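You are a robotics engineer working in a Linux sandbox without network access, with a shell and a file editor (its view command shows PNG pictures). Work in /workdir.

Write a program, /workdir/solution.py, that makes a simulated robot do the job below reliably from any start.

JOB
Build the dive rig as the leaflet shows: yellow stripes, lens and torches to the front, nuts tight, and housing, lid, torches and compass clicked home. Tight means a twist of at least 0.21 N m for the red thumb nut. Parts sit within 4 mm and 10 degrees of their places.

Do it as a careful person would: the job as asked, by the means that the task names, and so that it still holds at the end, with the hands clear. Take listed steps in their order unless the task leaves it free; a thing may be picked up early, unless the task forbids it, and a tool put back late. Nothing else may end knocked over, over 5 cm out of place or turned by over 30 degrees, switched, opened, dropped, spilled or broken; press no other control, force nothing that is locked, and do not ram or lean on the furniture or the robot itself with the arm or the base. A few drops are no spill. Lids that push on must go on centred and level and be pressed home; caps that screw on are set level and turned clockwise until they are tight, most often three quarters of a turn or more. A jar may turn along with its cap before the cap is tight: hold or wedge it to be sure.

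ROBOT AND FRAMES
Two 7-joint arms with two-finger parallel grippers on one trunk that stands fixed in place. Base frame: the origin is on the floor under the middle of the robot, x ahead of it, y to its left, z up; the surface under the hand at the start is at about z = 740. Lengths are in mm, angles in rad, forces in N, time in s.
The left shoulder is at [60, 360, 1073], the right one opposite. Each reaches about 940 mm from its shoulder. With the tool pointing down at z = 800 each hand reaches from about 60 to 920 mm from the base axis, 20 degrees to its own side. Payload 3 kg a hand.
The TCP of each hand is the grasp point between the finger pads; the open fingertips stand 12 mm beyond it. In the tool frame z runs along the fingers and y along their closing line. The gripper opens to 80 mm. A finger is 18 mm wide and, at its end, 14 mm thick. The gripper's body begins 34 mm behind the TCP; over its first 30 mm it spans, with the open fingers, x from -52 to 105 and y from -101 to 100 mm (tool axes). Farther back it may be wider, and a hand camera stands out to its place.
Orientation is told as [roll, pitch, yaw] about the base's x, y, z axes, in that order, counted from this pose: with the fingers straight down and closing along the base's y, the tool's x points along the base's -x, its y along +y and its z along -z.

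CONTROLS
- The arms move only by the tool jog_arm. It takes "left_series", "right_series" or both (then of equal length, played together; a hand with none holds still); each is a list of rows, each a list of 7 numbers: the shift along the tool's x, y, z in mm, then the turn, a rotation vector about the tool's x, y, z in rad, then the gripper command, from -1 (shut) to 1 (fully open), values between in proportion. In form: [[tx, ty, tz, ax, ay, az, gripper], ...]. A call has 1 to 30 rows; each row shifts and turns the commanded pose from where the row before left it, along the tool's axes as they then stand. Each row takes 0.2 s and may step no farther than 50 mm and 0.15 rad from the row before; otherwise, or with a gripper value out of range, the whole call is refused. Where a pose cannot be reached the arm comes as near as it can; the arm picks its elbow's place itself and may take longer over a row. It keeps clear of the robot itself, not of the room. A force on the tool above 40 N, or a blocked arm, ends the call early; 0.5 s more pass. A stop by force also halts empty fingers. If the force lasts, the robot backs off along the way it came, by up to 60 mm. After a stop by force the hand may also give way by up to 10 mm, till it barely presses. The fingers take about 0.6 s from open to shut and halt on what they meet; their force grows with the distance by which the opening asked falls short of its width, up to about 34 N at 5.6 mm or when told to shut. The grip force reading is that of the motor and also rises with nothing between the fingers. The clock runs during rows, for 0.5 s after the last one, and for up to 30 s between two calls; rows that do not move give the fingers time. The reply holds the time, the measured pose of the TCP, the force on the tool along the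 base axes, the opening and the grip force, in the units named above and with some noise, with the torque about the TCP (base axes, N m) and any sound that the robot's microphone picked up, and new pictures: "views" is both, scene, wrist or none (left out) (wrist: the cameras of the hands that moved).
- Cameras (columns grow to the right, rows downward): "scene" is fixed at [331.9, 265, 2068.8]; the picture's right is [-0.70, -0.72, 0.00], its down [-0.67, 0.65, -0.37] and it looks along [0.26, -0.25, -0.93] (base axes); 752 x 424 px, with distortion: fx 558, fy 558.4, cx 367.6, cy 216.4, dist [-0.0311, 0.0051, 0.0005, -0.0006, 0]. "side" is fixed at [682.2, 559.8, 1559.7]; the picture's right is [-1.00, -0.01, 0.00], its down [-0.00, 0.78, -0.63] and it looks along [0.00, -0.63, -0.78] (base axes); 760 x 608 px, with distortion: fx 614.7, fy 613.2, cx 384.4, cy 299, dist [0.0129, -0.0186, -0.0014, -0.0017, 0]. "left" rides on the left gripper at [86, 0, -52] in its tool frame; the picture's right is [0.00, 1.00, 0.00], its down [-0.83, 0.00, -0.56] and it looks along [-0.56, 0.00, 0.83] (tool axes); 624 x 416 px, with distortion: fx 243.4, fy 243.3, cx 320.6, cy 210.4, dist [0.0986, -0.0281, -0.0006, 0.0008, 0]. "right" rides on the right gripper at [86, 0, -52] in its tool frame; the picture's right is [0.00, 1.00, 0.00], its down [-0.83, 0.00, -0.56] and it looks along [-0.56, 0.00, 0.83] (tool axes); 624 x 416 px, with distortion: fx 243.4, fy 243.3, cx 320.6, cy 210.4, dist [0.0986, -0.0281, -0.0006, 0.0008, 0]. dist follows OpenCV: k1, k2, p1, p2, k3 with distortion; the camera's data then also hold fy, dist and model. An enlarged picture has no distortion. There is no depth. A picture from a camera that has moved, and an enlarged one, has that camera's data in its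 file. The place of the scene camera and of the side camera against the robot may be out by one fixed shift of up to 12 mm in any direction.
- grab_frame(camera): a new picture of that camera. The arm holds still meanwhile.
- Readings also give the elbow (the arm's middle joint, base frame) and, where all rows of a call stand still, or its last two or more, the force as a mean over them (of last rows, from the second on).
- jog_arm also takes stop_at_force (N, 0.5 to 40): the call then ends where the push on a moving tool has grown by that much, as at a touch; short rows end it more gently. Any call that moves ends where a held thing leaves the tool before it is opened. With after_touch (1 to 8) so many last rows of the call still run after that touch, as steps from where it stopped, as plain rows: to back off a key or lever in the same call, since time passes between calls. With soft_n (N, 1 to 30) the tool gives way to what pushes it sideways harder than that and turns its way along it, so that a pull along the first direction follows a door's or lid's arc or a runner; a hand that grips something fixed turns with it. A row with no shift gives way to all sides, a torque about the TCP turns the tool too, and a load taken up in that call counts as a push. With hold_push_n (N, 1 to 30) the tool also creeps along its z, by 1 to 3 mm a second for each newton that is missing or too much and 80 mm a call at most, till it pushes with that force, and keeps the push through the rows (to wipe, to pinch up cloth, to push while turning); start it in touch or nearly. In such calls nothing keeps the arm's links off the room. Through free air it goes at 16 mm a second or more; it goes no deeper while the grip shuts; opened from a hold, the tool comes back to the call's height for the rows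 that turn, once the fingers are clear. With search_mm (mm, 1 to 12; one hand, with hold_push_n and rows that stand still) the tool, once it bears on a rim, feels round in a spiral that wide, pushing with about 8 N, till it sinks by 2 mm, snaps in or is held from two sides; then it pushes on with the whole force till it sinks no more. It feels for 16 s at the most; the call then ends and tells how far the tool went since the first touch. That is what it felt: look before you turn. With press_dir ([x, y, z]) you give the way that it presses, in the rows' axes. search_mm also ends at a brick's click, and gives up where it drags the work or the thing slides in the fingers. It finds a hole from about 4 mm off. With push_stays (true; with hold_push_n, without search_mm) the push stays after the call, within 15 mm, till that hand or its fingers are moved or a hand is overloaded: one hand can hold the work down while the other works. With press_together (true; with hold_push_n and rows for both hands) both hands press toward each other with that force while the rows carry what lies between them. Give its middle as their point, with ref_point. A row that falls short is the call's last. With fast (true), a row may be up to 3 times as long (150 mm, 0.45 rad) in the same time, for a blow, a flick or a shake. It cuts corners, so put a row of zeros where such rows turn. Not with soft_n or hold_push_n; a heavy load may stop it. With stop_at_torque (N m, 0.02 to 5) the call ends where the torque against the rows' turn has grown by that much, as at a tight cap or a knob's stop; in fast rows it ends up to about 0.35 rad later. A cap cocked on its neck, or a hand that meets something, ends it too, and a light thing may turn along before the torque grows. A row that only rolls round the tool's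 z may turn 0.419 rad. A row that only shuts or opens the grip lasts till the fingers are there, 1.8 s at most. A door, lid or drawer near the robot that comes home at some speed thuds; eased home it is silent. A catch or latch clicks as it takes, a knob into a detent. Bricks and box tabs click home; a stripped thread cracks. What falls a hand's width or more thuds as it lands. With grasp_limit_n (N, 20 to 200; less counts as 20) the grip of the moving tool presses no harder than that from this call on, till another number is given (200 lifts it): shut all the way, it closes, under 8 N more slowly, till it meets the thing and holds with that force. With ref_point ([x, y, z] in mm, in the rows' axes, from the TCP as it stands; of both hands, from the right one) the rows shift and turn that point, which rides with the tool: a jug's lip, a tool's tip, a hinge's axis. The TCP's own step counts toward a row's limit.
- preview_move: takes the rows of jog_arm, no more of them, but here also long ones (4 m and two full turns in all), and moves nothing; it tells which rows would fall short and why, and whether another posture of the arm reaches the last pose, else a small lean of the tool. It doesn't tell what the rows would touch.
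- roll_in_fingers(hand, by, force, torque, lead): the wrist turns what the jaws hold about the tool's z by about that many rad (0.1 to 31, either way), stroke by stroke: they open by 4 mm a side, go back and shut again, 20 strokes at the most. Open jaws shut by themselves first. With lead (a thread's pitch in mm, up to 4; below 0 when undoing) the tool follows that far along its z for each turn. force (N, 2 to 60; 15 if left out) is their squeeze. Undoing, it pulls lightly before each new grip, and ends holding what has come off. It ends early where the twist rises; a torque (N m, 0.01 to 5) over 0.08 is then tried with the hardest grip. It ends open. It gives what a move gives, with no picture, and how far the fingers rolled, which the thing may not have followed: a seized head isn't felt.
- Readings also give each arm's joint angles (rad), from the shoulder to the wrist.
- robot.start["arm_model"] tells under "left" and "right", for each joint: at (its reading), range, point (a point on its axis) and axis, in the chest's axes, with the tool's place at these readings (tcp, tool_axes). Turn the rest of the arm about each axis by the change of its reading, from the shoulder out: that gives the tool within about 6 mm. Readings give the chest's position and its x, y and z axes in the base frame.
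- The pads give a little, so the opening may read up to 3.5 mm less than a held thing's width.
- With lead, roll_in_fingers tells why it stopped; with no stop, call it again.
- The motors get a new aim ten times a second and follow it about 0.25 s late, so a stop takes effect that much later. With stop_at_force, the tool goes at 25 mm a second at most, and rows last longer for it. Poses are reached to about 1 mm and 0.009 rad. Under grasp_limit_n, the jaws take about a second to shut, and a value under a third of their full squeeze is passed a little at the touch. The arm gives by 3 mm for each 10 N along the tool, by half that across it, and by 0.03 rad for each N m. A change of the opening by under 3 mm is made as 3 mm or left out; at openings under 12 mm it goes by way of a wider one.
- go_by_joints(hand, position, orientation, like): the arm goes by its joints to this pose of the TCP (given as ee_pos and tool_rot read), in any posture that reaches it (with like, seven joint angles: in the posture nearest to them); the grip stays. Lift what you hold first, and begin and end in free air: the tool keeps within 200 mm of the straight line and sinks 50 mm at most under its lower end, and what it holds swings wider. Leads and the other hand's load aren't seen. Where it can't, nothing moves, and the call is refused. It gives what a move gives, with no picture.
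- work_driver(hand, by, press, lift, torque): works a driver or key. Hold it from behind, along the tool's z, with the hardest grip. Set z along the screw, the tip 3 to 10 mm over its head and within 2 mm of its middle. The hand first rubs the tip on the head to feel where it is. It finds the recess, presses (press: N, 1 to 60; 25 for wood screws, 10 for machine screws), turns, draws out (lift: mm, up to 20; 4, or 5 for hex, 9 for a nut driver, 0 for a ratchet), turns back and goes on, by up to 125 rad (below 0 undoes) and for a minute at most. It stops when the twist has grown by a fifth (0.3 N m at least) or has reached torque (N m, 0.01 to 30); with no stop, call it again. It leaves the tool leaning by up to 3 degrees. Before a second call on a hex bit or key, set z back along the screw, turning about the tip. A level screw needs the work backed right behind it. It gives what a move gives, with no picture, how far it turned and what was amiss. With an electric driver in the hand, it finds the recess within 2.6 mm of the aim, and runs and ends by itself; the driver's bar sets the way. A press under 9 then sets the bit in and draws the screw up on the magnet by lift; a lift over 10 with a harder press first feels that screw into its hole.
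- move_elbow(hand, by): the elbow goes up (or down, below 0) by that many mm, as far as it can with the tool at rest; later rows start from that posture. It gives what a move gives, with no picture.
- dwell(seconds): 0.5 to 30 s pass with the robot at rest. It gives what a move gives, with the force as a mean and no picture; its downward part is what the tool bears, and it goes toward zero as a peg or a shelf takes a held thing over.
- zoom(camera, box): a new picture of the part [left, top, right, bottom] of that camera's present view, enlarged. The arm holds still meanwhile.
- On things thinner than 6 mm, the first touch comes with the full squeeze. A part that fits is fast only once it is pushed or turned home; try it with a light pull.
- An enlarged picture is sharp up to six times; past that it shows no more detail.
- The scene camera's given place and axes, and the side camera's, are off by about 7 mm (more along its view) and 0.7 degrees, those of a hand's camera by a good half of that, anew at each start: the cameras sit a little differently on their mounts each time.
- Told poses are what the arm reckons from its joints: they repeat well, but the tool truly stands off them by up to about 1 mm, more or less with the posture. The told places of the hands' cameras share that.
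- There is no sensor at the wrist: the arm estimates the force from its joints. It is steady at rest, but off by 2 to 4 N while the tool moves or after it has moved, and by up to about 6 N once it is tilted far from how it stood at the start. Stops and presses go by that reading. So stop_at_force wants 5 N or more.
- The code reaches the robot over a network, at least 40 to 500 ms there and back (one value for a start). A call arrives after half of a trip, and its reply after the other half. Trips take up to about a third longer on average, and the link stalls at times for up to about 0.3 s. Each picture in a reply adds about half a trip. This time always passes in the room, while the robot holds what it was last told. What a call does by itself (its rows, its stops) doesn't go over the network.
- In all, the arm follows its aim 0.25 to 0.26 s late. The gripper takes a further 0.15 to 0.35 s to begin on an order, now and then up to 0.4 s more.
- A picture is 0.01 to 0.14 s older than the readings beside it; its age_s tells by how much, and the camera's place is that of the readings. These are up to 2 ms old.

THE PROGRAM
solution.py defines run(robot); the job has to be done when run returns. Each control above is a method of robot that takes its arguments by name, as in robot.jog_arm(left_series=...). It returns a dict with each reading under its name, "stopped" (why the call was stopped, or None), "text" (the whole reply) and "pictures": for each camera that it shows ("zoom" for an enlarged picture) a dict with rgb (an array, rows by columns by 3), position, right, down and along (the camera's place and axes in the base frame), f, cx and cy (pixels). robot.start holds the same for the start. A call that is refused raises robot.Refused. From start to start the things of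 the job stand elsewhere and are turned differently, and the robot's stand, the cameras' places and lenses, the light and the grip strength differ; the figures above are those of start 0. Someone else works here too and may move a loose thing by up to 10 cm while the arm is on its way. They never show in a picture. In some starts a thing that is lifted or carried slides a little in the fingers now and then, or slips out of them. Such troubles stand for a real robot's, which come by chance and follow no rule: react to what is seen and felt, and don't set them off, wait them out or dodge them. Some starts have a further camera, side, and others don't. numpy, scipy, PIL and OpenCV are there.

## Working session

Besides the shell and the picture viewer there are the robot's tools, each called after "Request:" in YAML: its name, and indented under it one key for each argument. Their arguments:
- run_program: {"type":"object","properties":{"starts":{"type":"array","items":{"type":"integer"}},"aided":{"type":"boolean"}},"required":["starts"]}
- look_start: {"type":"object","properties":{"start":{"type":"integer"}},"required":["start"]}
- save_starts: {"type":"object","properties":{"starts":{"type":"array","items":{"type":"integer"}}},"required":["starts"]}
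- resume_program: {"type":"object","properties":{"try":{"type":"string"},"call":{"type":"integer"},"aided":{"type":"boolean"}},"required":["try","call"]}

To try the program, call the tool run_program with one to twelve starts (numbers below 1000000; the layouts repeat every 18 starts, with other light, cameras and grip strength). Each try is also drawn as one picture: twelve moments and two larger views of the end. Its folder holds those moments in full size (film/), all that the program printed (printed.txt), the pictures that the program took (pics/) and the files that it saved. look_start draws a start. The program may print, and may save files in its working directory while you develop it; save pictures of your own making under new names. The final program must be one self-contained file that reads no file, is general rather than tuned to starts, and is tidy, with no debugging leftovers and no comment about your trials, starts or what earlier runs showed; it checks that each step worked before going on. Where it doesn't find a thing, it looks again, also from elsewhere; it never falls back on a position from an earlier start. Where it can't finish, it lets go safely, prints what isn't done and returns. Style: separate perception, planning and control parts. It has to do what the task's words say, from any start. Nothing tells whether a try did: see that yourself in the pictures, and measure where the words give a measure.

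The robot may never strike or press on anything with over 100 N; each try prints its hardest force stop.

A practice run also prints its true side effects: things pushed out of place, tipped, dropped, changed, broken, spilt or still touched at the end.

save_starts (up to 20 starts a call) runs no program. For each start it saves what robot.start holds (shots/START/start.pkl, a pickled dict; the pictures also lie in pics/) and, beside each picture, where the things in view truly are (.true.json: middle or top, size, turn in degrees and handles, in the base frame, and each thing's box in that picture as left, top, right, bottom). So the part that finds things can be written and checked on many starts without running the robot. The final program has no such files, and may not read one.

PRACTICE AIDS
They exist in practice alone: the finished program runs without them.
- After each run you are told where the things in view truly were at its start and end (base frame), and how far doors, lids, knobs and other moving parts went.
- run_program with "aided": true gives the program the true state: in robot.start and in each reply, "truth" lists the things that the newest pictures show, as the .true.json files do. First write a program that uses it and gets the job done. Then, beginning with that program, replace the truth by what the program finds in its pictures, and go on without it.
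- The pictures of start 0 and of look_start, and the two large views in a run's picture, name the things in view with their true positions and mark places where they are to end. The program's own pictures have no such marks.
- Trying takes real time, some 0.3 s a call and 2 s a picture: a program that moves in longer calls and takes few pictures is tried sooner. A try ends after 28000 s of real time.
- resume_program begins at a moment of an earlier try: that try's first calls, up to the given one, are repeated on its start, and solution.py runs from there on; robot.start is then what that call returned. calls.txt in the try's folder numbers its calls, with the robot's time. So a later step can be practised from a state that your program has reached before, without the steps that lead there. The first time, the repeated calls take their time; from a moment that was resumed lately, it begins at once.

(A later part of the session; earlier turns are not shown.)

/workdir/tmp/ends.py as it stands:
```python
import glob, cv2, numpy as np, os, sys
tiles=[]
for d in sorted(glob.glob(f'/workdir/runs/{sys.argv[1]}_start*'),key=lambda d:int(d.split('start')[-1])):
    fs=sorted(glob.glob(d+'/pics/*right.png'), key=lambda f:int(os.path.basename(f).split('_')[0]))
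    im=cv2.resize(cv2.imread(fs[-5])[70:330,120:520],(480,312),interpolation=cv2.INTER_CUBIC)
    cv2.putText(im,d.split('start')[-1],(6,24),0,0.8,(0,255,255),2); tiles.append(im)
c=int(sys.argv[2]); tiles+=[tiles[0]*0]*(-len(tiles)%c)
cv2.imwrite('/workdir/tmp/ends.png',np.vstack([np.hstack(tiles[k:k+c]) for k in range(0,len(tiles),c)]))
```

View /workdir/tmp/m1.png

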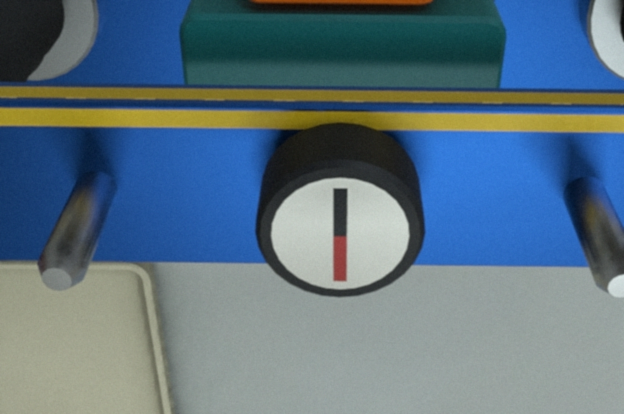

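Request:
run_program:
  starts: [80,81,82,83,84,85,86,87,88,89,90,91]

```text
start 80: the program ran to its end; ended at 1402 s after 806 calls; force stops 0; side effects: none; picture: runs/041_start80/film.png
truly, at the start (base frame, mm): blue rig base middle [640.0, -54.0, 805.0], turned -172.0 degrees; steel trim weight middle [756.0, 108.0, 750.0], turned -40.0 degrees; black hand grip middle [777.0, 241.0, 786.0], turned -90.0 degrees; steel trim weight middle [644.0, 117.0, 750.0], turned -65.0 degrees; black hand grip middle [605.0, 39.0, 782.0], turned -76.0 degrees; white rig camera middle [635.0, 235.0, 766.0], turned -90.0 degrees; orange slide filter middle [585.0, 123.0, 766.0], turned -90.0 degrees; blue top bar middle [705.0, -495.0, 769.0], turned 175.0 degrees; yellow float middle [704.0, -343.0, 766.0], turned 49.0 degrees; yellow float middle [771.0, -226.0, 762.0], turned 110.0 degrees; open-top rig housing middle [698.0, 235.0, 763.0], turned -90.0 degrees; teal housing lid middle [573.0, 235.0, 752.0], turned -90.0 degrees; red thumb nut middle [623.0, -307.0, 752.0], turned -90.0 degrees; red thumb nut middle [637.0, -378.0, 752.0], turned 164.0 degrees; black dive torch middle [769.0, -313.0, 779.0], turned -90.0 degrees; black dive torch middle [769.0, -381.0, 779.0], turned -90.0 degrees
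truly, at the end (base frame, mm): blue rig base middle [420.0, 2.0, 805.0], turned -90.0 degrees; steel trim weight middle [420.0, 95.0, 758.0], turned -46.0 degrees; black hand grip middle [420.0, -89.0, 806.0], turned 90.0 degrees; steel trim weight middle [420.0, -89.0, 758.0], turned -179.0 degrees; black hand grip middle [420.0, 94.0, 806.0], turned -76.0 degrees; white rig camera middle [424.0, 3.0, 778.0], turned -89.0 degrees; orange slide filter middle [400.0, 2.0, 785.0], turned -90.0 degrees; blue top bar middle [420.0, 3.0, 865.0], turned -90.0 degrees; yellow float middle [420.0, 49.0, 878.0], turned 48.0 degrees; yellow float middle [420.0, -43.0, 878.0], turned 66.0 degrees; open-top rig housing middle [419.0, 2.0, 771.0], turned -90.0 degrees; teal housing lid middle [424.0, 2.0, 798.0], turned -90.0 degrees; red thumb nut middle [419.0, -90.0, 864.0], turned -173.0 degrees; red thumb nut middle [420.0, 94.0, 864.0], turned 173.0 degrees; black dive torch middle [420.0, -131.0, 879.0], turned -90.0 degrees; black dive torch middle [420.0, 137.0, 879.0], turned -90.0 degrees
Trying again: the right arm did not get through (stopped in row 13 (right hand): the held thing left the tool; the commanded pose is now the measured one).
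Trying again: the right arm did not get through (stopped in row 11 (right hand): the held thing left the tool; the commanded pose is now the measured one).
The rig is built.

start 81: the program ran to its end; ended at 1172 s after 619 calls; force stops 0; side effects: none; picture: runs/041_start81/film.png
truly, at the start (base frame, mm): blue rig base middle [620.0, -4.0, 805.0], turned -16.0 degrees; steel trim weight middle [560.0, 148.0, 746.0], turned 176.0 degrees; black hand grip middle [641.0, 251.0, 786.0], turned 58.0 degrees; steel trim weight middle [703.0, 241.0, 750.0], turned -91.0 degrees; black hand grip middle [738.0, 134.0, 782.0], turned -120.0 degrees; white rig camera middle [789.0, 222.0, 766.0], turned 88.0 degrees; orange slide filter middle [585.0, 223.0, 766.0], turned -90.0 degrees; blue top bar middle [715.0, -358.0, 771.0], turned -176.0 degrees; yellow float middle [604.0, -128.0, 762.0], turned -160.0 degrees; yellow float middle [699.0, -255.0, 766.0], turned -135.0 degrees; open-top rig housing middle [698.0, 335.0, 763.0], turned -90.0 degrees; teal housing lid middle [573.0, 335.0, 752.0], turned -90.0 degrees; red thumb nut middle [623.0, -207.0, 752.0], turned -90.0 degrees; red thumb nut middle [623.0, -275.0, 752.0], turned -90.0 degrees; black dive torch middle [769.0, -213.0, 779.0], turned -90.0 degrees; black dive torch middle [769.0, -281.0, 779.0], turned -90.0 degrees
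truly, at the end (base frame, mm): blue rig base middle [419.0, 2.0, 805.0], turned -90.0 degrees; steel trim weight middle [420.0, 94.0, 758.0], turned -95.0 degrees; black hand grip middle [419.0, -91.0, 806.0], turned 58.0 degrees; steel trim weight middle [419.0, -90.0, 758.0], turned 149.0 degrees; black hand grip middle [420.0, 93.0, 806.0], turned -120.0 degrees; white rig camera middle [423.0, 1.0, 778.0], turned -90.0 degrees; orange slide filter middle [400.0, 2.0, 785.0], turned -90.0 degrees; blue top bar middle [420.0, 1.0, 865.0], turned -90.0 degrees; yellow float middle [420.0, -45.0, 878.0], turned -161.0 degrees; yellow float middle [421.0, 46.0, 878.0], turned -136.0 degrees; open-top rig housing middle [419.0, 2.0, 771.0], turned -90.0 degrees; teal housing lid middle [423.0, 2.0, 798.0], turned -90.0 degrees; red thumb nut middle [419.0, -90.0, 864.0], turned -173.0 degrees; red thumb nut middle [420.0, 94.0, 864.0], turned -110.0 degrees; black dive torch middle [420.0, -133.0, 879.0], turned -90.0 degrees; black dive torch middle [421.0, 135.0, 879.0], turned -91.0 degrees
The rig is built.

start 82: the program ran to its end; ended at 1410 s after 743 calls; force stops 0; side effects: none; picture: runs/041_start82/film.png
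truly, at the start (base frame, mm): blue rig base middle [673.0, -14.0, 805.0], turned -175.0 degrees; steel trim weight middle [647.0, 216.0, 750.0], turned 83.0 degrees; black hand grip middle [766.0, 146.0, 782.0], turned -94.0 degrees; steel trim weight middle [725.0, 239.0, 750.0], turned -7.0 degrees; black hand grip middle [777.0, 285.0, 786.0], turned -90.0 degrees; white rig camera middle [635.0, 335.0, 766.0], turned -90.0 degrees; orange slide filter middle [585.0, 223.0, 766.0], turned -90.0 degrees; blue top bar middle [673.0, -357.0, 771.0], turned 0.0 degrees; yellow float middle [782.0, -134.0, 762.0], turned 9.0 degrees; yellow float middle [571.0, -122.0, 762.0], turned 77.0 degrees; open-top rig housing middle [698.0, 335.0, 763.0], turned -90.0 degrees; teal housing lid middle [573.0, 335.0, 752.0], turned -90.0 degrees; red thumb nut middle [623.0, -207.0, 752.0], turned -90.0 degrees; red thumb nut middle [623.0, -275.0, 752.0], turned -90.0 degrees; black dive torch middle [769.0, -213.0, 779.0], turned -90.0 degrees; black dive torch middle [769.0, -281.0, 779.0], turned -90.0 degrees
truly, at the end (base frame, mm): blue rig base middle [419.0, 2.0, 805.0], turned -90.0 degrees; steel trim weight middle [419.0, 93.0, 758.0], turned 23.0 degrees; black hand grip middle [419.0, 94.0, 806.0], turned -94.0 degrees; steel trim weight middle [419.0, -90.0, 758.0], turned 0.0 degrees; black hand grip middle [420.0, -90.0, 806.0], turned -89.0 degrees; white rig camera middle [423.0, 0.0, 778.0], turned -92.0 degrees; orange slide filter middle [399.0, 1.0, 785.0], turned -90.0 degrees; blue top bar middle [420.0, 2.0, 865.0], turned -90.0 degrees; yellow float middle [420.0, -43.0, 878.0], turned -21.0 degrees; yellow float middle [420.0, 48.0, 878.0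], turned -103.0 degrees; open-top rig housing middle [419.0, 2.0, 771.0], turned -90.0 degrees; teal housing lid middle [423.0, 2.0, 798.0], turned -89.0 degrees; red thumb nut middle [420.0, -90.0, 864.0], turned -158.0 degrees; red thumb nut middle [419.0, 94.0, 864.0], turned -108.0 degrees; black dive torch middle [420.0, 136.0, 879.0], turned -90.0 degrees; black dive torch middle [420.0, -132.0, 879.0], turned -90.0 degrees
Trying again: the weight did not come up with the hand.
Trying again: the torch does not go in.
The rig is built.

start 83: the program ran to its end; ended at 1178 s after 693 calls; force stops 0; side effects: none; picture: runs/041_start83/film.png
truly, at the start (base frame, mm): blue rig base middle [784.0, -72.0, 805.0], turned -19.0 degrees; steel trim weight middle [775.0, 84.0, 746.0], turned -36.0 degrees; black hand grip middle [693.0, 104.0, 782.0], turned -125.0 degrees; steel trim weight middle [816.0, 178.0, 750.0], turned 131.0 degrees; black hand grip middle [877.0, 235.0, 786.0], turned -90.0 degrees; white rig camera middle [724.0, 233.0, 766.0], turned -98.0 degrees; orange slide filter middle [685.0, 173.0, 766.0], turned -90.0 degrees; blue top bar middle [806.0, -423.0, 771.0], turned 12.0 degrees; yellow float middle [755.0, -199.0, 762.0], turned -93.0 degrees; yellow float middle [801.0, -317.0, 766.0], turned -57.0 degrees; open-top rig housing middle [798.0, 285.0, 763.0], turned -90.0 degrees; teal housing lid middle [673.0, 285.0, 752.0], turned -90.0 degrees; red thumb nut middle [740.0, -254.0, 752.0], turned 109.0 degrees; red thumb nut middle [723.0, -325.0, 752.0], turned -90.0 degrees; black dive torch middle [869.0, -263.0, 779.0], turned -90.0 degrees; black dive torch middle [869.0, -331.0, 779.0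], turned -90.0 degrees
truly, at the end (base frame, mm): blue rig base middle [521.0, 2.0, 805.0], turned -90.0 degrees; steel trim weight middle [521.0, 94.0, 758.0], turned 25.0 degrees; black hand grip middle [521.0, 95.0, 806.0], turned -126.0 degrees; steel trim weight middle [523.0, -89.0, 758.0], turned 110.0 degrees; black hand grip middle [522.0, -89.0, 806.0], turned -90.0 degrees; white rig camera middle [526.0, 3.0, 778.0], turned -89.0 degrees; orange slide filter middle [502.0, 3.0, 785.0], turned -90.0 degrees; blue top bar middle [521.0, 3.0, 865.0], turned -90.0 degrees; yellow float middle [522.0, -43.0, 878.0], turned 93.0 degrees; yellow float middle [521.0, 49.0, 878.0], turned -57.0 degrees; open-top rig housing middle [521.0, 2.0, 771.0], turned -89.0 degrees; teal housing lid middle [525.0, 2.0, 798.0], turned -89.0 degrees; red thumb nut middle [522.0, -90.0, 864.0], turned 176.0 degrees; red thumb nut middle [521.0, 94.0, 864.0], turned -80.0 degrees; black dive torch middle [521.0, 137.0, 879.0], turned -90.0 degrees; black dive torch middle [522.0, -131.0, 879.0], turned -89.0 degrees
Trying again: the right arm did not get through (stopped in row 6 (right hand): the held thing left the tool; the commanded pose is now the measured one).
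Trying again: the right arm did not get through (stopped in row 8 (right hand): the held thing left the tool; the commanded pose is now the measured one).
The rig is built.

start 84: the program ran to its end; ended at 1341 s after 657 calls; force stops 0; side effects: none; picture: runs/041_start84/film.png
truly, at the start (base frame, mm): blue rig base middle [715.0, 86.0, 805.0], turned -89.0 degrees; steel trim weight middle [603.0, 245.0, 746.0], turned 23.0 degrees; black hand grip middle [829.0, 449.0, 786.0], turned -90.0 degrees; steel trim weight middle [749.0, 345.0, 750.0], turned -23.0 degrees; black hand grip middle [821.0, 371.0, 786.0], turned -3.0 degrees; white rig camera middle [833.0, 316.0, 766.0], turned -174.0 degrees; orange slide filter middle [636.0, 332.0, 766.0], turned -90.0 degrees; blue top bar middle [723.0, -257.0, 771.0], turned 0.0 degrees; yellow float middle [741.0, -107.0, 766.0], turned -90.0 degrees; yellow float middle [741.0, -175.0, 766.0], turned -90.0 degrees; open-top rig housing middle [750.0, 444.0, 763.0], turned -90.0 degrees; teal housing lid middle [625.0, 445.0, 752.0], turned -90.0 degrees; red thumb nut middle [665.0, -101.0, 752.0], turned -75.0 degrees; red thumb nut middle [673.0, -175.0, 752.0], turned -90.0 degrees; black dive torch middle [819.0, -113.0, 779.0], turned -90.0 degrees; black dive torch middle [819.0, -181.0, 779.0], turned -90.0 degrees
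truly, at the end (base frame, mm): blue rig base middle [473.0, 2.0, 805.0], turned -90.0 degrees; steel trim weight middle [473.0, -90.0, 758.0], turned -52.0 degrees; black hand grip middle [473.0, -90.0, 806.0], turned 90.0 degrees; steel trim weight middle [475.0, 94.0, 758.0], turned -8.0 degrees; black hand grip middle [475.0, 94.0, 806.0], turned -3.0 degrees; white rig camera middle [477.0, 2.0, 778.0], turned -91.0 degrees; orange slide filter middle [454.0, 1.0, 785.0], turned -90.0 degrees; blue top bar middle [474.0, 2.0, 865.0], turned -90.0 degrees; yellow float middle [474.0, 48.0, 878.0], turned 135.0 degrees; yellow float middle [474.0, -44.0, 878.0], turned -90.0 degrees; open-top rig housing middle [473.0, 2.0, 771.0], turned -90.0 degrees; teal housing lid middle [477.0, 2.0, 798.0], turned -91.0 degrees; red thumb nut middle [473.0, -90.0, 864.0], turned -174.0 degrees; red thumb nut middle [474.0, 94.0, 864.0], turned -140.0 degrees; black dive torch middle [473.0, -132.0, 879.0], turned -90.0 degrees; black dive torch middle [475.0, 136.0, 879.0], turned -90.0 degrees
Trying again: the right arm did not get through (stopped in row 9 (right hand): the arm was blocked; the commanded pose is now the measured one).
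The rig is built.

start 85: the program ran to its end; ended at 1132 s after 680 calls; force stops 0; side effects: none; picture: runs/041_start85/film.png
truly, at the start (base frame, mm): blue rig base middle [685.0, 10.0, 805.0], turned -1.0 degrees; steel trim weight middle [830.0, 362.0, 750.0], turned 44.0 degrees; black hand grip middle [686.0, 300.0, 786.0], turned 95.0 degrees; steel trim weight middle [648.0, 176.0, 746.0], turned 123.0 degrees; black hand grip middle [717.0, 241.0, 786.0], turned 121.0 degrees; white rig camera middle [685.0, 385.0, 766.0], turned -90.0 degrees; orange slide filter middle [635.0, 273.0, 766.0], turned -90.0 degrees; blue top bar middle [723.0, -307.0, 771.0], turned 0.0 degrees; yellow float middle [843.0, -79.0, 762.0], turned 82.0 degrees; yellow float middle [735.0, -145.0, 766.0], turned 55.0 degrees; open-top rig housing middle [748.0, 385.0, 763.0], turned -90.0 degrees; teal housing lid middle [623.0, 385.0, 752.0], turned -90.0 degrees; red thumb nut middle [673.0, -157.0, 752.0], turned -90.0 degrees; red thumb nut middle [673.0, -225.0, 752.0], turned -90.0 degrees; black dive torch middle [819.0, -163.0, 779.0], turned -90.0 degrees; black dive torch middle [819.0, -231.0, 779.0], turned -90.0 degrees
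truly, at the end (base frame, mm): blue rig base middle [472.0, 2.0, 805.0], turned -90.0 degrees; steel trim weight middle [471.0, -91.0, 758.0], turned 179.0 degrees; black hand grip middle [470.0, -90.0, 806.0], turned 99.0 degrees; steel trim weight middle [473.0, 93.0, 758.0], turned 63.0 degrees; black hand grip middle [472.0, 94.0, 806.0], turned 121.0 degrees; white rig camera middle [476.0, 1.0, 778.0], turned -91.0 degrees; orange slide filter middle [452.0, 2.0, 785.0], turned -91.0 degrees; blue top bar middle [472.0, 2.0, 865.0], turned -90.0 degrees; yellow float middle [472.0, -44.0, 878.0], turned -98.0 degrees; yellow float middle [473.0, 48.0, 878.0], turned 55.0 degrees; open-top rig housing middle [471.0, 2.0, 771.0], turned -91.0 degrees; teal housing lid middle [476.0, 2.0, 798.0], turned -91.0 degrees; red thumb nut middle [471.0, -90.0, 864.0], turned -138.0 degrees; red thumb nut middle [473.0, 94.0, 864.0], turned -146.0 degrees; black dive torch middle [471.0, -132.0, 879.0], turned -90.0 degrees; black dive torch middle [473.0, 136.0, 879.0], turned -90.0 degrees
Trying again: the left arm did not get through (stopped in row 30 (left hand): the held thing left the tool; the commanded pose is now the measured one).
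The rig is built.

start 86: the program ran to its end; ended at 1252 s after 727 calls; force stops 0; side effects: none; picture: runs/041_start86/film.png
truly, at the start (base frame, mm): blue rig base middle [675.0, -34.0, 805.0], turned -93.0 degrees; steel trim weight middle [773.0, 169.0, 750.0], turned -90.0 degrees; black hand grip middle [777.0, 291.0, 786.0], turned -90.0 degrees; steel trim weight middle [702.0, 149.0, 750.0], turned 153.0 degrees; black hand grip middle [635.0, 239.0, 786.0], turned -5.0 degrees; white rig camera middle [755.0, 73.0, 762.0], turned -88.0 degrees; orange slide filter middle [585.0, 173.0, 766.0], turned -90.0 degrees; blue top bar middle [669.0, -451.0, 769.0], turned -178.0 degrees; yellow float middle [782.0, -192.0, 762.0], turned 68.0 degrees; yellow float middle [707.0, -366.0, 766.0], turned -3.0 degrees; open-top rig housing middle [698.0, 285.0, 763.0], turned -90.0 degrees; teal housing lid middle [587.0, 297.0, 752.0], turned 12.0 degrees; red thumb nut middle [623.0, -264.0, 752.0], turned -88.0 degrees; red thumb nut middle [625.0, -332.0, 752.0], turned -88.0 degrees; black dive torch middle [769.0, -266.0, 779.0], turned -88.0 degrees; black dive torch middle [771.0, -334.0, 779.0], turned -88.0 degrees
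truly, at the end (base frame, mm): blue rig base middle [422.0, 2.0, 805.0], turned -89.0 degrees; steel trim weight middle [423.0, -90.0, 758.0], turned -46.0 degrees; black hand grip middle [423.0, -90.0, 806.0], turned 91.0 degrees; steel trim weight middle [420.0, 94.0, 758.0], turned -101.0 degrees; black hand grip middle [420.0, 95.0, 806.0], turned -3.0 degrees; white rig camera middle [425.0, 2.0, 778.0], turned -88.0 degrees; orange slide filter middle [402.0, 3.0, 785.0], turned -89.0 degrees; blue top bar middle [422.0, 2.0, 865.0], turned -89.0 degrees; yellow float middle [422.0, -43.0, 878.0], turned -156.0 degrees; yellow float middle [422.0, 47.0, 878.0], turned -2.0 degrees; open-top rig housing middle [421.0, 2.0, 771.0], turned -89.0 degrees; teal housing lid middle [426.0, 2.0, 798.0], turned 91.0 degrees; red thumb nut middle [423.0, -90.0, 864.0], turned 150.0 degrees; red thumb nut middle [420.0, 94.0, 864.0], turned -141.0 degrees; black dive torch middle [420.0, 136.0, 879.0], turned -89.0 degrees; black dive torch middle [424.0, -132.0, 879.0], turned -89.0 degrees
Trying again: the weight did not come up with the hand.
Trying again: the right arm did not get through (stopped in row 16 (right hand): the held thing left the tool; the commanded pose is now the measured one).
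The rig is built.

start 87: the program ran to its end; ended at 1075 s after 650 calls; force stops 0; side effects: none; picture: runs/041_start87/film.png
truly, at the start (base frame, mm): blue rig base middle [636.0, 36.0, 805.0], turned -132.0 degrees; steel trim weight middle [786.0, 120.0, 746.0], turned 11.0 degrees; black hand grip middle [795.0, 239.0, 786.0], turned -98.0 degrees; steel trim weight middle [674.0, 230.0, 750.0], turned 140.0 degrees; black hand grip middle [744.0, 196.0, 786.0], turned -2.0 degrees; white rig camera middle [635.0, 335.0, 766.0], turned -90.0 degrees; orange slide filter middle [585.0, 223.0, 766.0], turned -90.0 degrees; blue top bar middle [703.0, -362.0, 771.0], turned 8.0 degrees; yellow float middle [677.0, -137.0, 762.0], turned -179.0 degrees; yellow float middle [783.0, -119.0, 762.0], turned 166.0 degrees; open-top rig housing middle [698.0, 335.0, 763.0], turned -90.0 degrees; teal housing lid middle [573.0, 335.0, 752.0], turned -90.0 degrees; red thumb nut middle [623.0, -207.0, 752.0], turned -90.0 degrees; red thumb nut middle [623.0, -275.0, 752.0], turned -90.0 degrees; black dive torch middle [769.0, -213.0, 779.0], turned -90.0 degrees; black dive torch middle [769.0, -281.0, 779.0], turned -90.0 degrees
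truly, at the end (base frame, mm): blue rig base middle [420.0, 2.0, 805.0], turned -90.0 degrees; steel trim weight middle [421.0, 94.0, 758.0], turned 35.0 degrees; black hand grip middle [420.0, -90.0, 806.0], turned -98.0 degrees; steel trim weight middle [420.0, -90.0, 758.0], turned -176.0 degrees; black hand grip middle [421.0, 95.0, 806.0], turned -2.0 degrees; white rig camera middle [424.0, 3.0, 778.0], turned -90.0 degrees; orange slide filter middle [402.0, 2.0, 785.0], turned -90.0 degrees; blue top bar middle [421.0, 2.0, 865.0], turned -90.0 degrees; yellow float middle [422.0, 49.0, 878.0], turned -179.0 degrees; yellow float middle [421.0, -44.0, 878.0], turned 137.0 degrees; open-top rig housing middle [420.0, 2.0, 771.0], turned -90.0 degrees; teal housing lid middle [424.0, 2.0, 798.0], turned -91.0 degrees; red thumb nut middle [420.0, -90.0, 864.0], turned -159.0 degrees; red thumb nut middle [421.0, 94.0, 864.0], turned -115.0 degrees; black dive torch middle [420.0, -132.0, 879.0], turned -90.0 degrees; black dive torch middle [422.0, 136.0, 879.0], turned -90.0 degrees
The rig is built.

start 88: the program ran to its end; ended at 1354 s after 744 calls; force stops 0; side effects: none; picture: runs/041_start88/film.png
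truly, at the start (base frame, mm): blue rig base middle [632.0, -27.0, 805.0], turned 133.0 degrees; steel trim weight middle [617.0, 144.0, 746.0], turned 69.0 degrees; black hand grip middle [717.0, 241.0, 786.0], turned 111.0 degrees; steel trim weight middle [645.0, 243.0, 750.0], turned -73.0 degrees; black hand grip middle [760.0, 321.0, 786.0], turned 143.0 degrees; white rig camera middle [635.0, 335.0, 766.0], turned -90.0 degrees; orange slide filter middle [585.0, 223.0, 766.0], turned -90.0 degrees; blue top bar middle [785.0, -372.0, 769.0], turned -174.0 degrees; yellow float middle [691.0, -207.0, 766.0], turned -90.0 degrees; yellow float middle [699.0, -293.0, 766.0], turned 112.0 degrees; open-top rig housing middle [698.0, 335.0, 763.0], turned -90.0 degrees; teal housing lid middle [573.0, 335.0, 752.0], turned -90.0 degrees; red thumb nut middle [623.0, -207.0, 752.0], turned -90.0 degrees; red thumb nut middle [623.0, -275.0, 752.0], turned -90.0 degrees; black dive torch middle [769.0, -213.0, 779.0], turned -90.0 degrees; black dive torch middle [769.0, -281.0, 779.0], turned -90.0 degrees
truly, at the end (base frame, mm): blue rig base middle [420.0, 2.0, 805.0], turned -90.0 degrees; steel trim weight middle [420.0, 94.0, 758.0], turned 159.0 degrees; black hand grip middle [420.0, 94.0, 806.0], turned 111.0 degrees; steel trim weight middle [420.0, -90.0, 758.0], turned 136.0 degrees; black hand grip middle [421.0, -90.0, 806.0], turned 145.0 degrees; white rig camera middle [424.0, 1.0, 778.0], turned -90.0 degrees; orange slide filter middle [401.0, 2.0, 785.0], turned -90.0 degrees; blue top bar middle [421.0, 2.0, 865.0], turned -90.0 degrees; yellow float middle [421.0, -44.0, 878.0], turned -90.0 degrees; yellow float middle [421.0,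 48.0, 878.0], turned 111.0 degrees; open-top rig housing middle [419.0, 2.0, 771.0], turned -90.0 degrees; teal housing lid middle [424.0, 2.0, 798.0], turned -90.0 degrees; red thumb nut middle [420.0, -90.0, 864.0], turned -14.0 degrees; red thumb nut middle [420.0, 94.0, 864.0], turned 110.0 degrees; black dive torch middle [421.0, 136.0, 879.0], turned -90.0 degrees; black dive torch middle [421.0, -132.0, 879.0], turned -90.0 degrees
Trying again: the right arm did not get through (stopped in row 12 (right hand): the held thing left the tool; the commanded pose is now the measured one).
The rig is built.

start 89: the program ran to its end; ended at 1337 s after 694 calls; force stops 0; side effects: none; picture: runs/041_start89/film.png
truly, at the start (base frame, mm): blue rig base middle [617.0, -99.0, 805.0], turned 152.0 degrees; steel trim weight middle [588.0, 40.0, 746.0], turned -75.0 degrees; black hand grip middle [777.0, 241.0, 786.0], turned -90.0 degrees; steel trim weight middle [785.0, 25.0, 746.0], turned -178.0 degrees; black hand grip middle [699.0, 159.0, 786.0], turned -127.0 degrees; white rig camera middle [633.0, 195.0, 766.0], turned -79.0 degrees; orange slide filter middle [585.0, 123.0, 766.0], turned -90.0 degrees; blue top bar middle [673.0, -457.0, 771.0], turned 0.0 degrees; yellow float middle [607.0, -235.0, 762.0], turned -52.0 degrees; yellow float middle [684.0, -354.0, 766.0], turned -142.0 degrees; open-top rig housing middle [698.0, 235.0, 763.0], turned -90.0 degrees; teal housing lid middle [573.0, 235.0, 752.0], turned -90.0 degrees; red thumb nut middle [623.0, -307.0, 752.0], turned -90.0 degrees; red thumb nut middle [623.0, -375.0, 752.0], turned -90.0 degrees; black dive torch middle [769.0, -313.0, 779.0],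 turned -90.0 degrees; black dive torch middle [769.0, -381.0, 779.0], turned -90.0 degrees
truly, at the end (base frame, mm): blue rig base middle [419.0, 1.0, 805.0], turned -89.0 degrees; steel trim weight middle [418.0, 93.0, 758.0], turned 16.0 degrees; black hand grip middle [420.0, -92.0, 806.0], turned -95.0 degrees; steel trim weight middle [420.0, -91.0, 758.0], turned -162.0 degrees; black hand grip middle [418.0, 93.0, 806.0], turned -126.0 degrees; white rig camera middle [423.0, 0.0, 778.0], turned -91.0 degrees; orange slide filter middle [400.0, 0.0, 785.0], turned -89.0 degrees; blue top bar middle [420.0, 1.0, 865.0], turned -89.0 degrees; yellow float middle [420.0, -45.0, 878.0], turned -51.0 degrees; yellow float middle [418.0, 47.0, 878.0], turned -142.0 degrees; open-top rig housing middle [418.0, 1.0, 771.0], turned -89.0 degrees; teal housing lid middle [423.0, 1.0, 798.0], turned -89.0 degrees; red thumb nut middle [420.0, -91.0, 864.0], turned 130.0 degrees; red thumb nut middle [417.0, 93.0, 864.0], turned -180.0 degrees; black dive torch middle [422.0, -133.0, 879.0], turned -89.0 degrees; black dive torch middle [417.0, 135.0, 879.0], turned -89.0 degrees
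Trying again: the left arm did not get through (stopped in row 4 (left hand): the held thing left the tool; the commanded pose is now the measured one).
The rig is built.

start 90: the program ran to its end; ended at 1088 s after 631 calls; force stops 0; side effects: none; picture: runs/041_start90/film.png
truly, at the start (base frame, mm): blue rig base middle [729.0, -49.0, 805.0], turned 3.0 degrees; steel trim weight middle [824.0, 75.0, 746.0], turned 3.0 degrees; black hand grip middle [826.0, 260.0, 786.0], turned -134.0 degrees; steel trim weight middle [737.0, 151.0, 750.0], turned -2.0 degrees; black hand grip middle [811.0, 202.0, 786.0], turned -42.0 degrees; white rig camera middle [685.0, 285.0, 766.0], turned -90.0 degrees; orange slide filter middle [635.0, 173.0, 766.0], turned -90.0 degrees; blue top bar middle [723.0, -407.0, 771.0], turned 0.0 degrees; yellow float middle [603.0, -195.0, 762.0], turned 79.0 degrees; yellow float middle [754.0, -348.0, 766.0], turned -121.0 degrees; open-top rig housing middle [748.0, 285.0, 763.0], turned -90.0 degrees; teal housing lid middle [634.0, 274.0, 752.0], turned 89.0 degrees; red thumb nut middle [673.0, -257.0, 752.0], turned -90.0 degrees; red thumb nut middle [673.0, -325.0, 752.0], turned -90.0 degrees; black dive torch middle [819.0, -263.0, 779.0], turned -90.0 degrees; black dive torch middle [819.0, -331.0, 779.0], turned -90.0 degrees
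truly, at the end (base frame, mm): blue rig base middle [469.0, 3.0, 805.0], turned -90.0 degrees; steel trim weight middle [469.0, -89.0, 758.0], turned 47.0 degrees; black hand grip middle [468.0, -90.0, 806.0], turned -135.0 degrees; steel trim weight middle [469.0, 95.0, 758.0], turned 89.0 degrees; black hand grip middle [470.0, 95.0, 806.0], turned 108.0 degrees; white rig camera middle [473.0, 3.0, 778.0], turned -90.0 degrees; orange slide filter middle [449.0, 2.0, 785.0], turned -90.0 degrees; blue top bar middle [469.0, 3.0, 865.0], turned -90.0 degrees; yellow float middle [470.0, -44.0, 878.0], turned -102.0 degrees; yellow float middle [470.0, 49.0, 878.0], turned -122.0 degrees; open-top rig housing middle [468.0, 3.0, 771.0], turned -90.0 degrees; teal housing lid middle [473.0, 3.0, 798.0], turned 90.0 degrees; red thumb nut middle [468.0, -89.0, 864.0], turned -164.0 degrees; red thumb nut middle [469.0, 95.0, 864.0], turned -145.0 degrees; black dive torch middle [470.0, 137.0, 879.0], turned -90.0 degrees; black dive torch middle [468.0, -131.0, 879.0], turned -90.0 degrees
The rig is built.

start 91: the program ran to its end; ended at 1217 s after 760 calls; force stops 0; side effects: none; picture: runs/041_start91/film.png
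truly, at the start (base frame, mm): blue rig base middle [728.0, 23.0, 805.0], turned -179.0 degrees; steel trim weight middle [810.0, 121.0, 746.0], turned -112.0 degrees; black hand grip middle [846.0, 307.0, 786.0], turned -148.0 degrees; steel trim weight middle [631.0, 123.0, 746.0], turned 47.0 degrees; black hand grip middle [709.0, 161.0, 782.0], turned -122.0 degrees; white rig camera middle [866.0, 118.0, 762.0], turned 92.0 degrees; orange slide filter middle [635.0, 233.0, 766.0], turned -92.0 degrees; blue top bar middle [723.0, -357.0, 771.0], turned 0.0 degrees; yellow float middle [686.0, -146.0, 762.0], turned 51.0 degrees; yellow float middle [741.0, -275.0, 766.0], turned -90.0 degrees; open-top rig housing middle [752.0, 342.0, 763.0], turned -92.0 degrees; teal housing lid middle [627.0, 346.0, 752.0], turned -92.0 degrees; red thumb nut middle [673.0, -207.0, 752.0], turned -90.0 degrees; red thumb nut middle [673.0, -275.0, 752.0], turned -90.0 degrees; black dive torch middle [819.0, -213.0, 779.0], turned -90.0 degrees; black dive torch middle [819.0, -281.0, 779.0], turned -90.0 degrees
truly, at the end (base frame, mm): blue rig base middle [474.0, 1.0, 805.0], turned -91.0 degrees; steel trim weight middle [474.0, -91.0, 758.0], turned -53.0 degrees; black hand grip middle [473.0, -91.0, 806.0], turned 32.0 degrees; steel trim weight middle [476.0, 93.0, 758.0], turned 46.0 degrees; black hand grip middle [475.0, 93.0, 806.0], turned -122.0 degrees; white rig camera middle [480.0, 0.0, 778.0], turned -90.0 degrees; orange slide filter middle [455.0, 1.0, 785.0], turned 89.0 degrees; blue top bar middle [474.0, 1.0, 865.0], turned -91.0 degrees; yellow float middle [473.0, -45.0, 878.0], turned 51.0 degrees; yellow float middle [475.0, 47.0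, 878.0], turned -91.0 degrees; open-top rig housing middle [474.0, 1.0, 771.0], turned -91.0 degrees; teal housing lid middle [478.0, 1.0, 798.0], turned -91.0 degrees; red thumb nut middle [473.0, -91.0, 864.0], turned -141.0 degrees; red thumb nut middle [476.0, 93.0, 864.0], turned -111.0 degrees; black dive torch middle [472.0, -133.0, 879.0], turned -91.0 degrees; black dive torch middle [476.0, 135.0, 879.0], turned -91.0 degrees
Trying again: the left arm did not get through (stopped in row 14 (left hand): the held thing left the tool; the commanded pose is now the measured one).
Trying again: the filter did not come up with the hand.
Trying again: the left arm did not get through (stopped in row 7 (left hand): the held thing left the tool; the commanded pose is now the measured one).
Trying again: the left arm did not get through (stopped in row 7 (left hand): the held thing left the tool; the commanded pose is now the measured one).
The rig is built.
```

```bash
cd /workdir; cmp solution.py runs/041_start80/solution.py && echo "same file as was run"; python tmp/ends.py 041 3; cat runs/041_start*/printed.txt | sed 's/stopped in row [0-9]* ([a-z]* hand): //; s/the [a-z]* arm/arm/' | cut -c1-90 | sort | uniq -c; ls runs/041_start84/film; grep -v "jog_arm$\|zoom$\|grab_frame$" runs/041_start84/calls.txt; grep -v "jog_arm$\|zoom$\|grab_frame$" runs/041_start82/calls.txt
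```

```text
same file as was run
     12 The rig is built.
      1 Trying again: arm did not get through (the arm was blocked; the commanded pose is now the 
     11 Trying again: arm did not get through (the held thing left the tool; the commanded pose is
      1 Trying again: the filter did not come up with the hand.
      1 Trying again: the torch does not go in.
      2 Trying again: the weight did not come up with the hand.
00_0s.png
01_35s.png
02_88s.png
03_151s.png
04_219s.png
05_327s.png
06_451s.png
07_630s.png
08_865s.png
09_1015s.png
10_1190s.png
11_1341s.png
513 1060.1 s move_elbow
541 1120.7 s move_elbow
638 1317.6 s move_elbow
648 1328.8 s move_elbow
46 105.8 s move_elbow
258 539.2 s move_elbow
300 618.4 s move_elbow
742 1408.8 s move_elbow
```

View /workdir/tmp/ends.png

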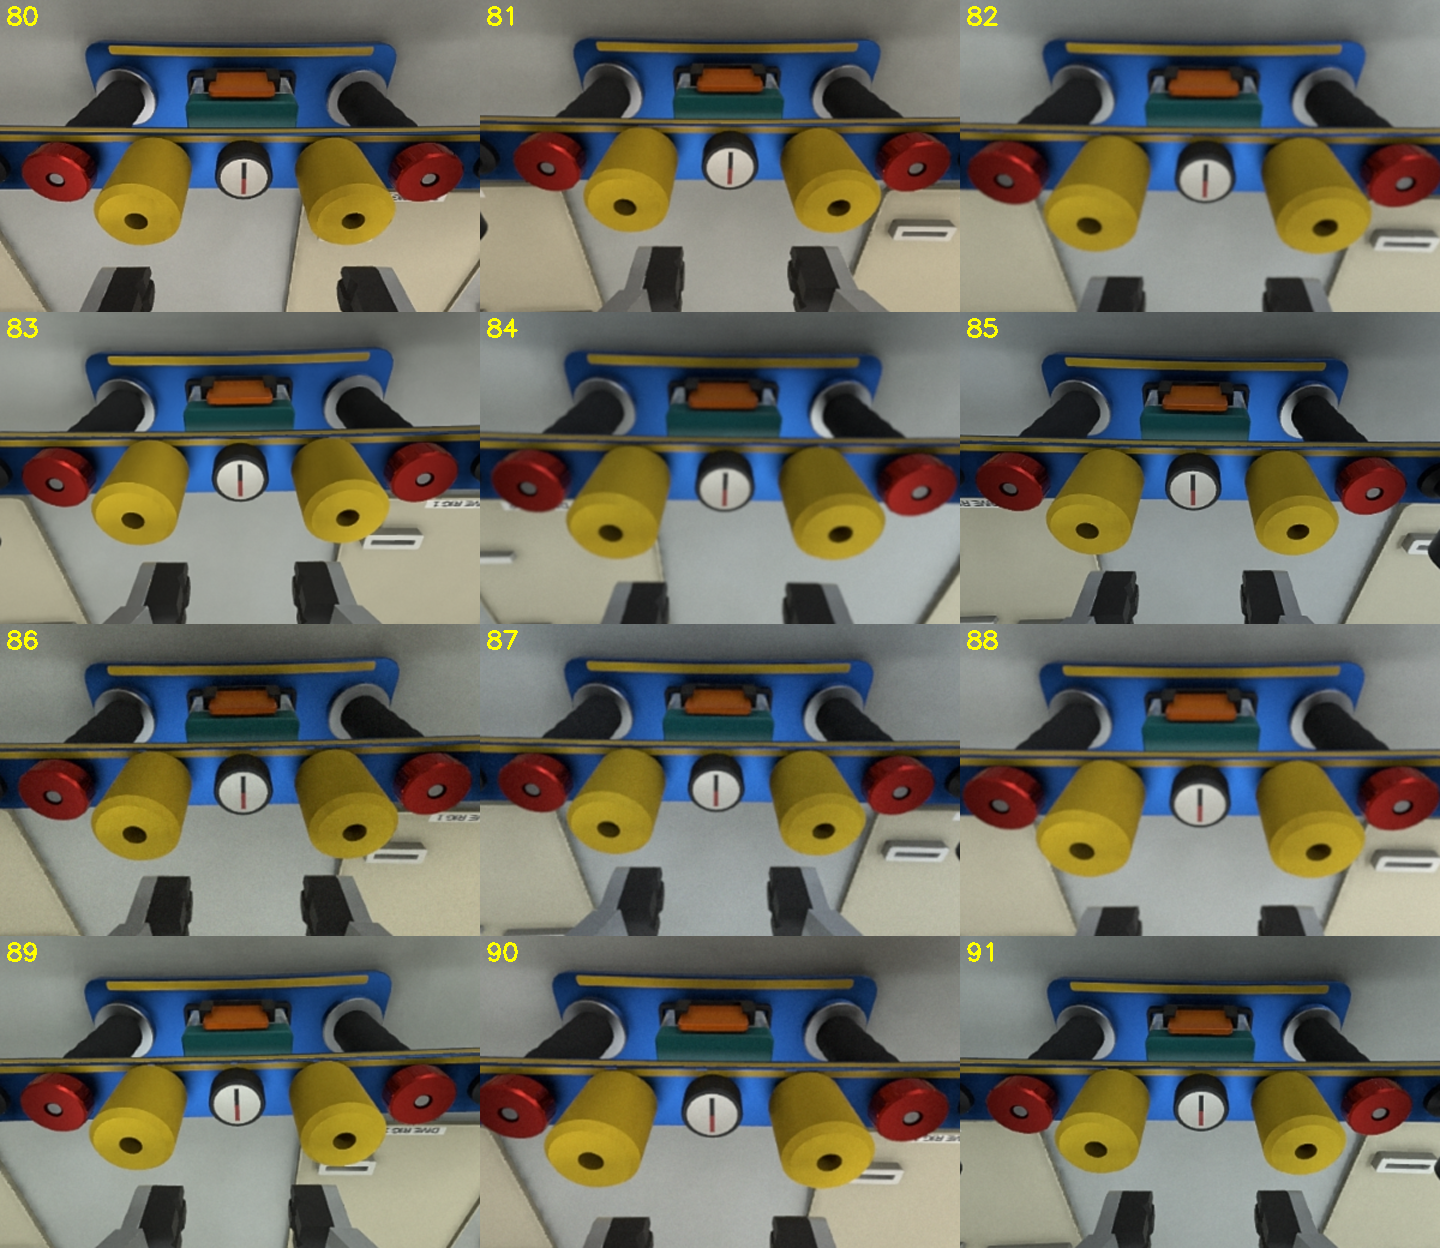

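View /workdir/runs/041_start84/film.png

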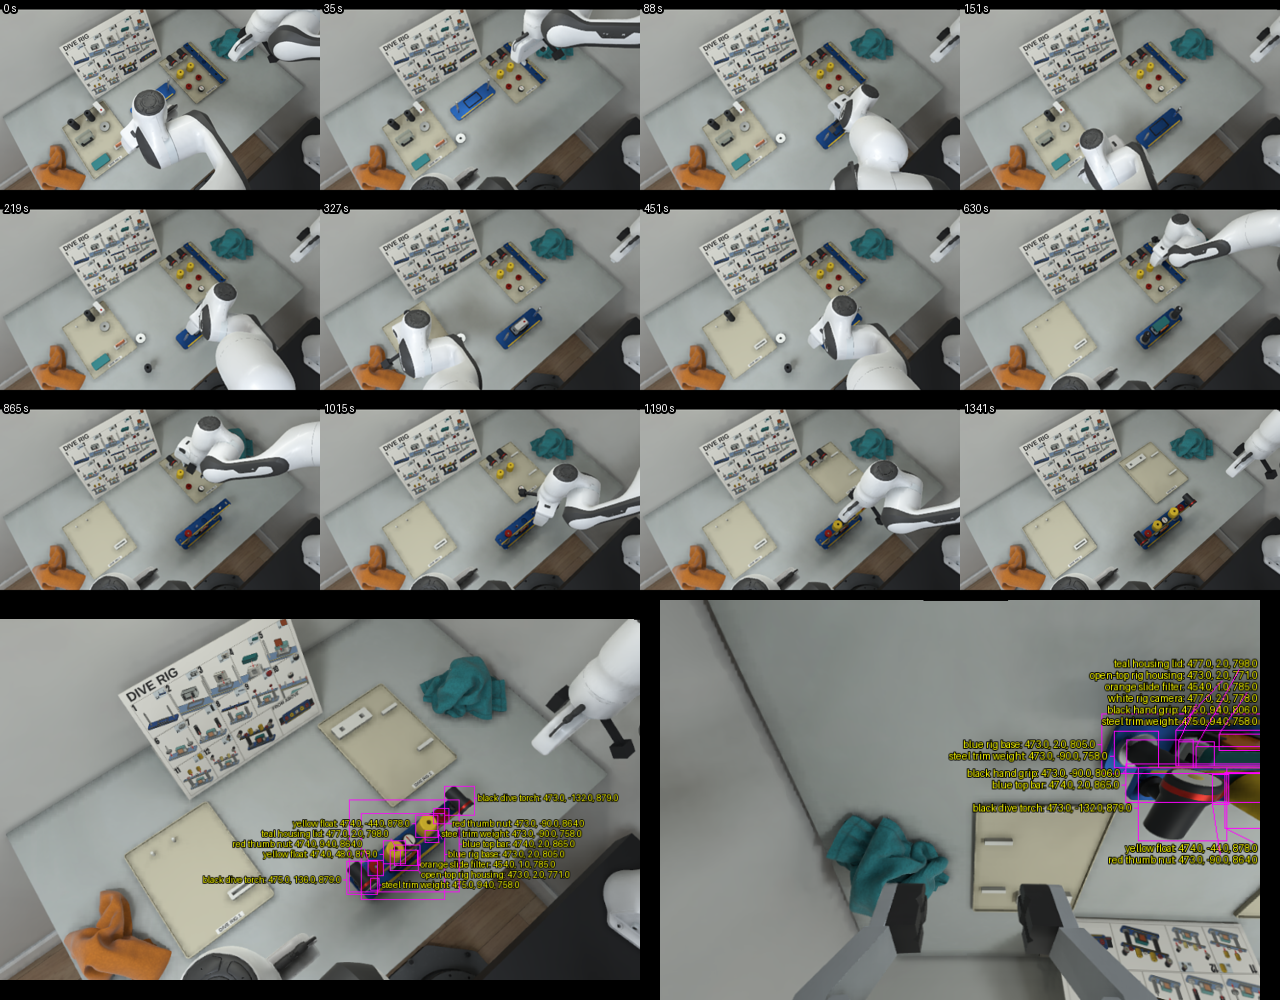

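```bash
cd /workdir && cmp solution.py tmp/final_040.py && echo same && wc -l solution.py && ls runs | tail -15 && grep -n -i "block" runs/041_start84/*.txt | head -20
```

```text
same
2766 solution.py
039_start69
039_start74
040_start66
041_start80
041_start81
041_start82
041_start83
041_start84
041_start85
041_start86
041_start87
041_start88
041_start89
041_start90
041_start91
runs/041_start84/printed.txt:1:Trying again: the right arm did not get through (stopped in row 9 (right hand): the arm was blocked; the commanded pose is now the measured one).
```

```bash
cd /workdir && cat runs/041_start84/printed.txt | head -80; ls runs/041_start84; wc -l runs/041_start84/calls.txt
```

```text
Trying again: the right arm did not get through (stopped in row 9 (right hand): the arm was blocked; the commanded pose is now the measured one).
The rig is built.
calls.txt
film
film.png
pics
printed.txt
solution.py
657 runs/041_start84/calls.txt
```

```bash
cd /workdir && head -5 runs/041_start84/calls.txt | cut -c1-300; grep -n -i "stop\|block" runs/041_start84/calls.txt | cut -c1-260 | head -40; ls runs/041_start84/film; ls runs/041_start84/pics | wc -l
```

```text
1 2.3 s jog_arm
2 4.6 s jog_arm
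3 6.3 s jog_arm
4 6.7 s zoom
5 8.7 s jog_arm
00_0s.png
01_35s.png
02_88s.png
03_151s.png
04_219s.png
05_327s.png
06_451s.png
07_630s.png
08_865s.png
09_1015s.png
10_1190s.png
11_1341s.png
416
```

```bash
cd /workdir && grep -n "did not get through" -B30 -A12 solution.py | head -120
```

```text
2093-        moves = [inv(A) @ B for A, B in zip([self.tool] + way, way)] + [np.eye(4)] * rest
2094-        return self.jog([np.r_[D[:3, 3], turn_between(np.eye(4), D)] for D in moves], **options)
2095-
2096-    def roll(self, angle, stride=0.41, **options):
2097-        """Turn the tool about its own axis; seen from above, a positive angle is clockwise."""
2098-        turns = np.diff(np.r_[0, eased(abs(angle), stride, 2)]) * angle
2099-        return self.jog([[0, 0, 0, 0, 0, turn] for turn in turns], **options)
2100-
2101-    def carry_along(self):
2102-        if self.load:
2103-            self.load.pose = self.tool @ self.in_hand
2104-
2105-    def line(self, goal, start=None, stride=40.0):
2106-        start = self.tool if start is None else start
2107-        length = max(gap_between(start, goal), stride * norm(turn_between(start, goal)) / 0.1)
2108-        return [blend(start, goal, share) for share in eased(length, stride)]
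2109-
2110-    def sweep(self, start, goal, stride):
2111-        """A straight way, as a function of its share, on which the wrist turns within its range."""
2112-        a, b = bearings(start), bearings(goal)
2113-        b[3] = a[3] + self.linkage.turn_to(start, self.read("joint angles"), goal)
2114-        length = max(norm(b[:3] - a[:3]), (abs(b[3] - a[3]) + norm(b[4:] - a[4:])) * stride / 0.135)
2115-        return (lambda share: from_bearings(a + share * (b - a))), length
2116-
2117-    def go(self, way):
2118-        """Move through free air."""
2119-        stopped, goal = self.follow(way), way[-1]
2120-        if not stopped and not is_near(self.tool, goal, 4, 0.04) and gap_between(self.tool, goal) < 20:
2121-            stopped = self.follow(self.line(goal))
2122-        if stopped:
2123:            raise Trouble(f"the {self.side} arm did not get through ({stopped})")
2124-        if not is_near(self.tool, goal, 4, 0.04):
2125-            self.fell_short = True
2126-            self.linkage.shunned.append(goal)
2127-            raise Trouble(f"the {self.side} arm fell short of where it was to go")
2128-
2129-    def lift_elbow(self):
2130-        """Bring the elbow back over the arm if it has crept to one side."""
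2131-        off = self.linkage.elbow(self.tool) - self.read("elbow")
2132-        if norm(off) > 70 and off[2] > 4:
2133-            self.link.call("move_elbow", hand=self.side, by=float(off[2]))
2134-
2135-    def unwind(self, position):
```

```bash
cd /workdir && cmp solution.py tmp/final_040.py && echo same; awk '{t=$2; if (NR>1) printf "%s %s %s dt=%.1f\n",$1,$2,$4,t-p; p=t}' runs/041_start84/calls.txt | awk '{split($4,a,"="); if (a[2]>7.5) print}' | head -60; ls runs/041_start84/pics | sed -n '1,12p'; cat runs/041_start84/pics/$(ls runs/041_start84/pics | grep json | sed -n '20p')
```

```text
same
27 58.0 jog_arm dt=23.5
44 127.7 jog_arm dt=35.2
61 170.0 jog_arm dt=9.2
86 246.0 jog_arm dt=25.7
125 326.6 jog_arm dt=8.1
172 427.1 jog_arm dt=7.6
264 615.2 jog_arm dt=12.4
511 1054.0 jog_arm dt=10.3
588 1215.7 jog_arm dt=7.8
000_left.json
000_left.png
000_right.json
000_right.png
000_scene.json
000_scene.png
000_side.json
000_side.png
005_zoom.json
005_zoom.png
007_zoom.json
007_zoom.png
{"position": [717.3, 147.6, 859.9], "right": [0.9997, 0.0257, -0.0012], "down": [0.0245, -0.9367, 0.3493], "along": [0.0077, -0.3492, -0.937], "f": 243.4, "cx": 320.6, "cy": 210.4, "fy": 243.3, "dist": [0.0986, -0.0281, -0.0006, 0.0008, 0], "model": "radial", "age_s": 0.02}
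```

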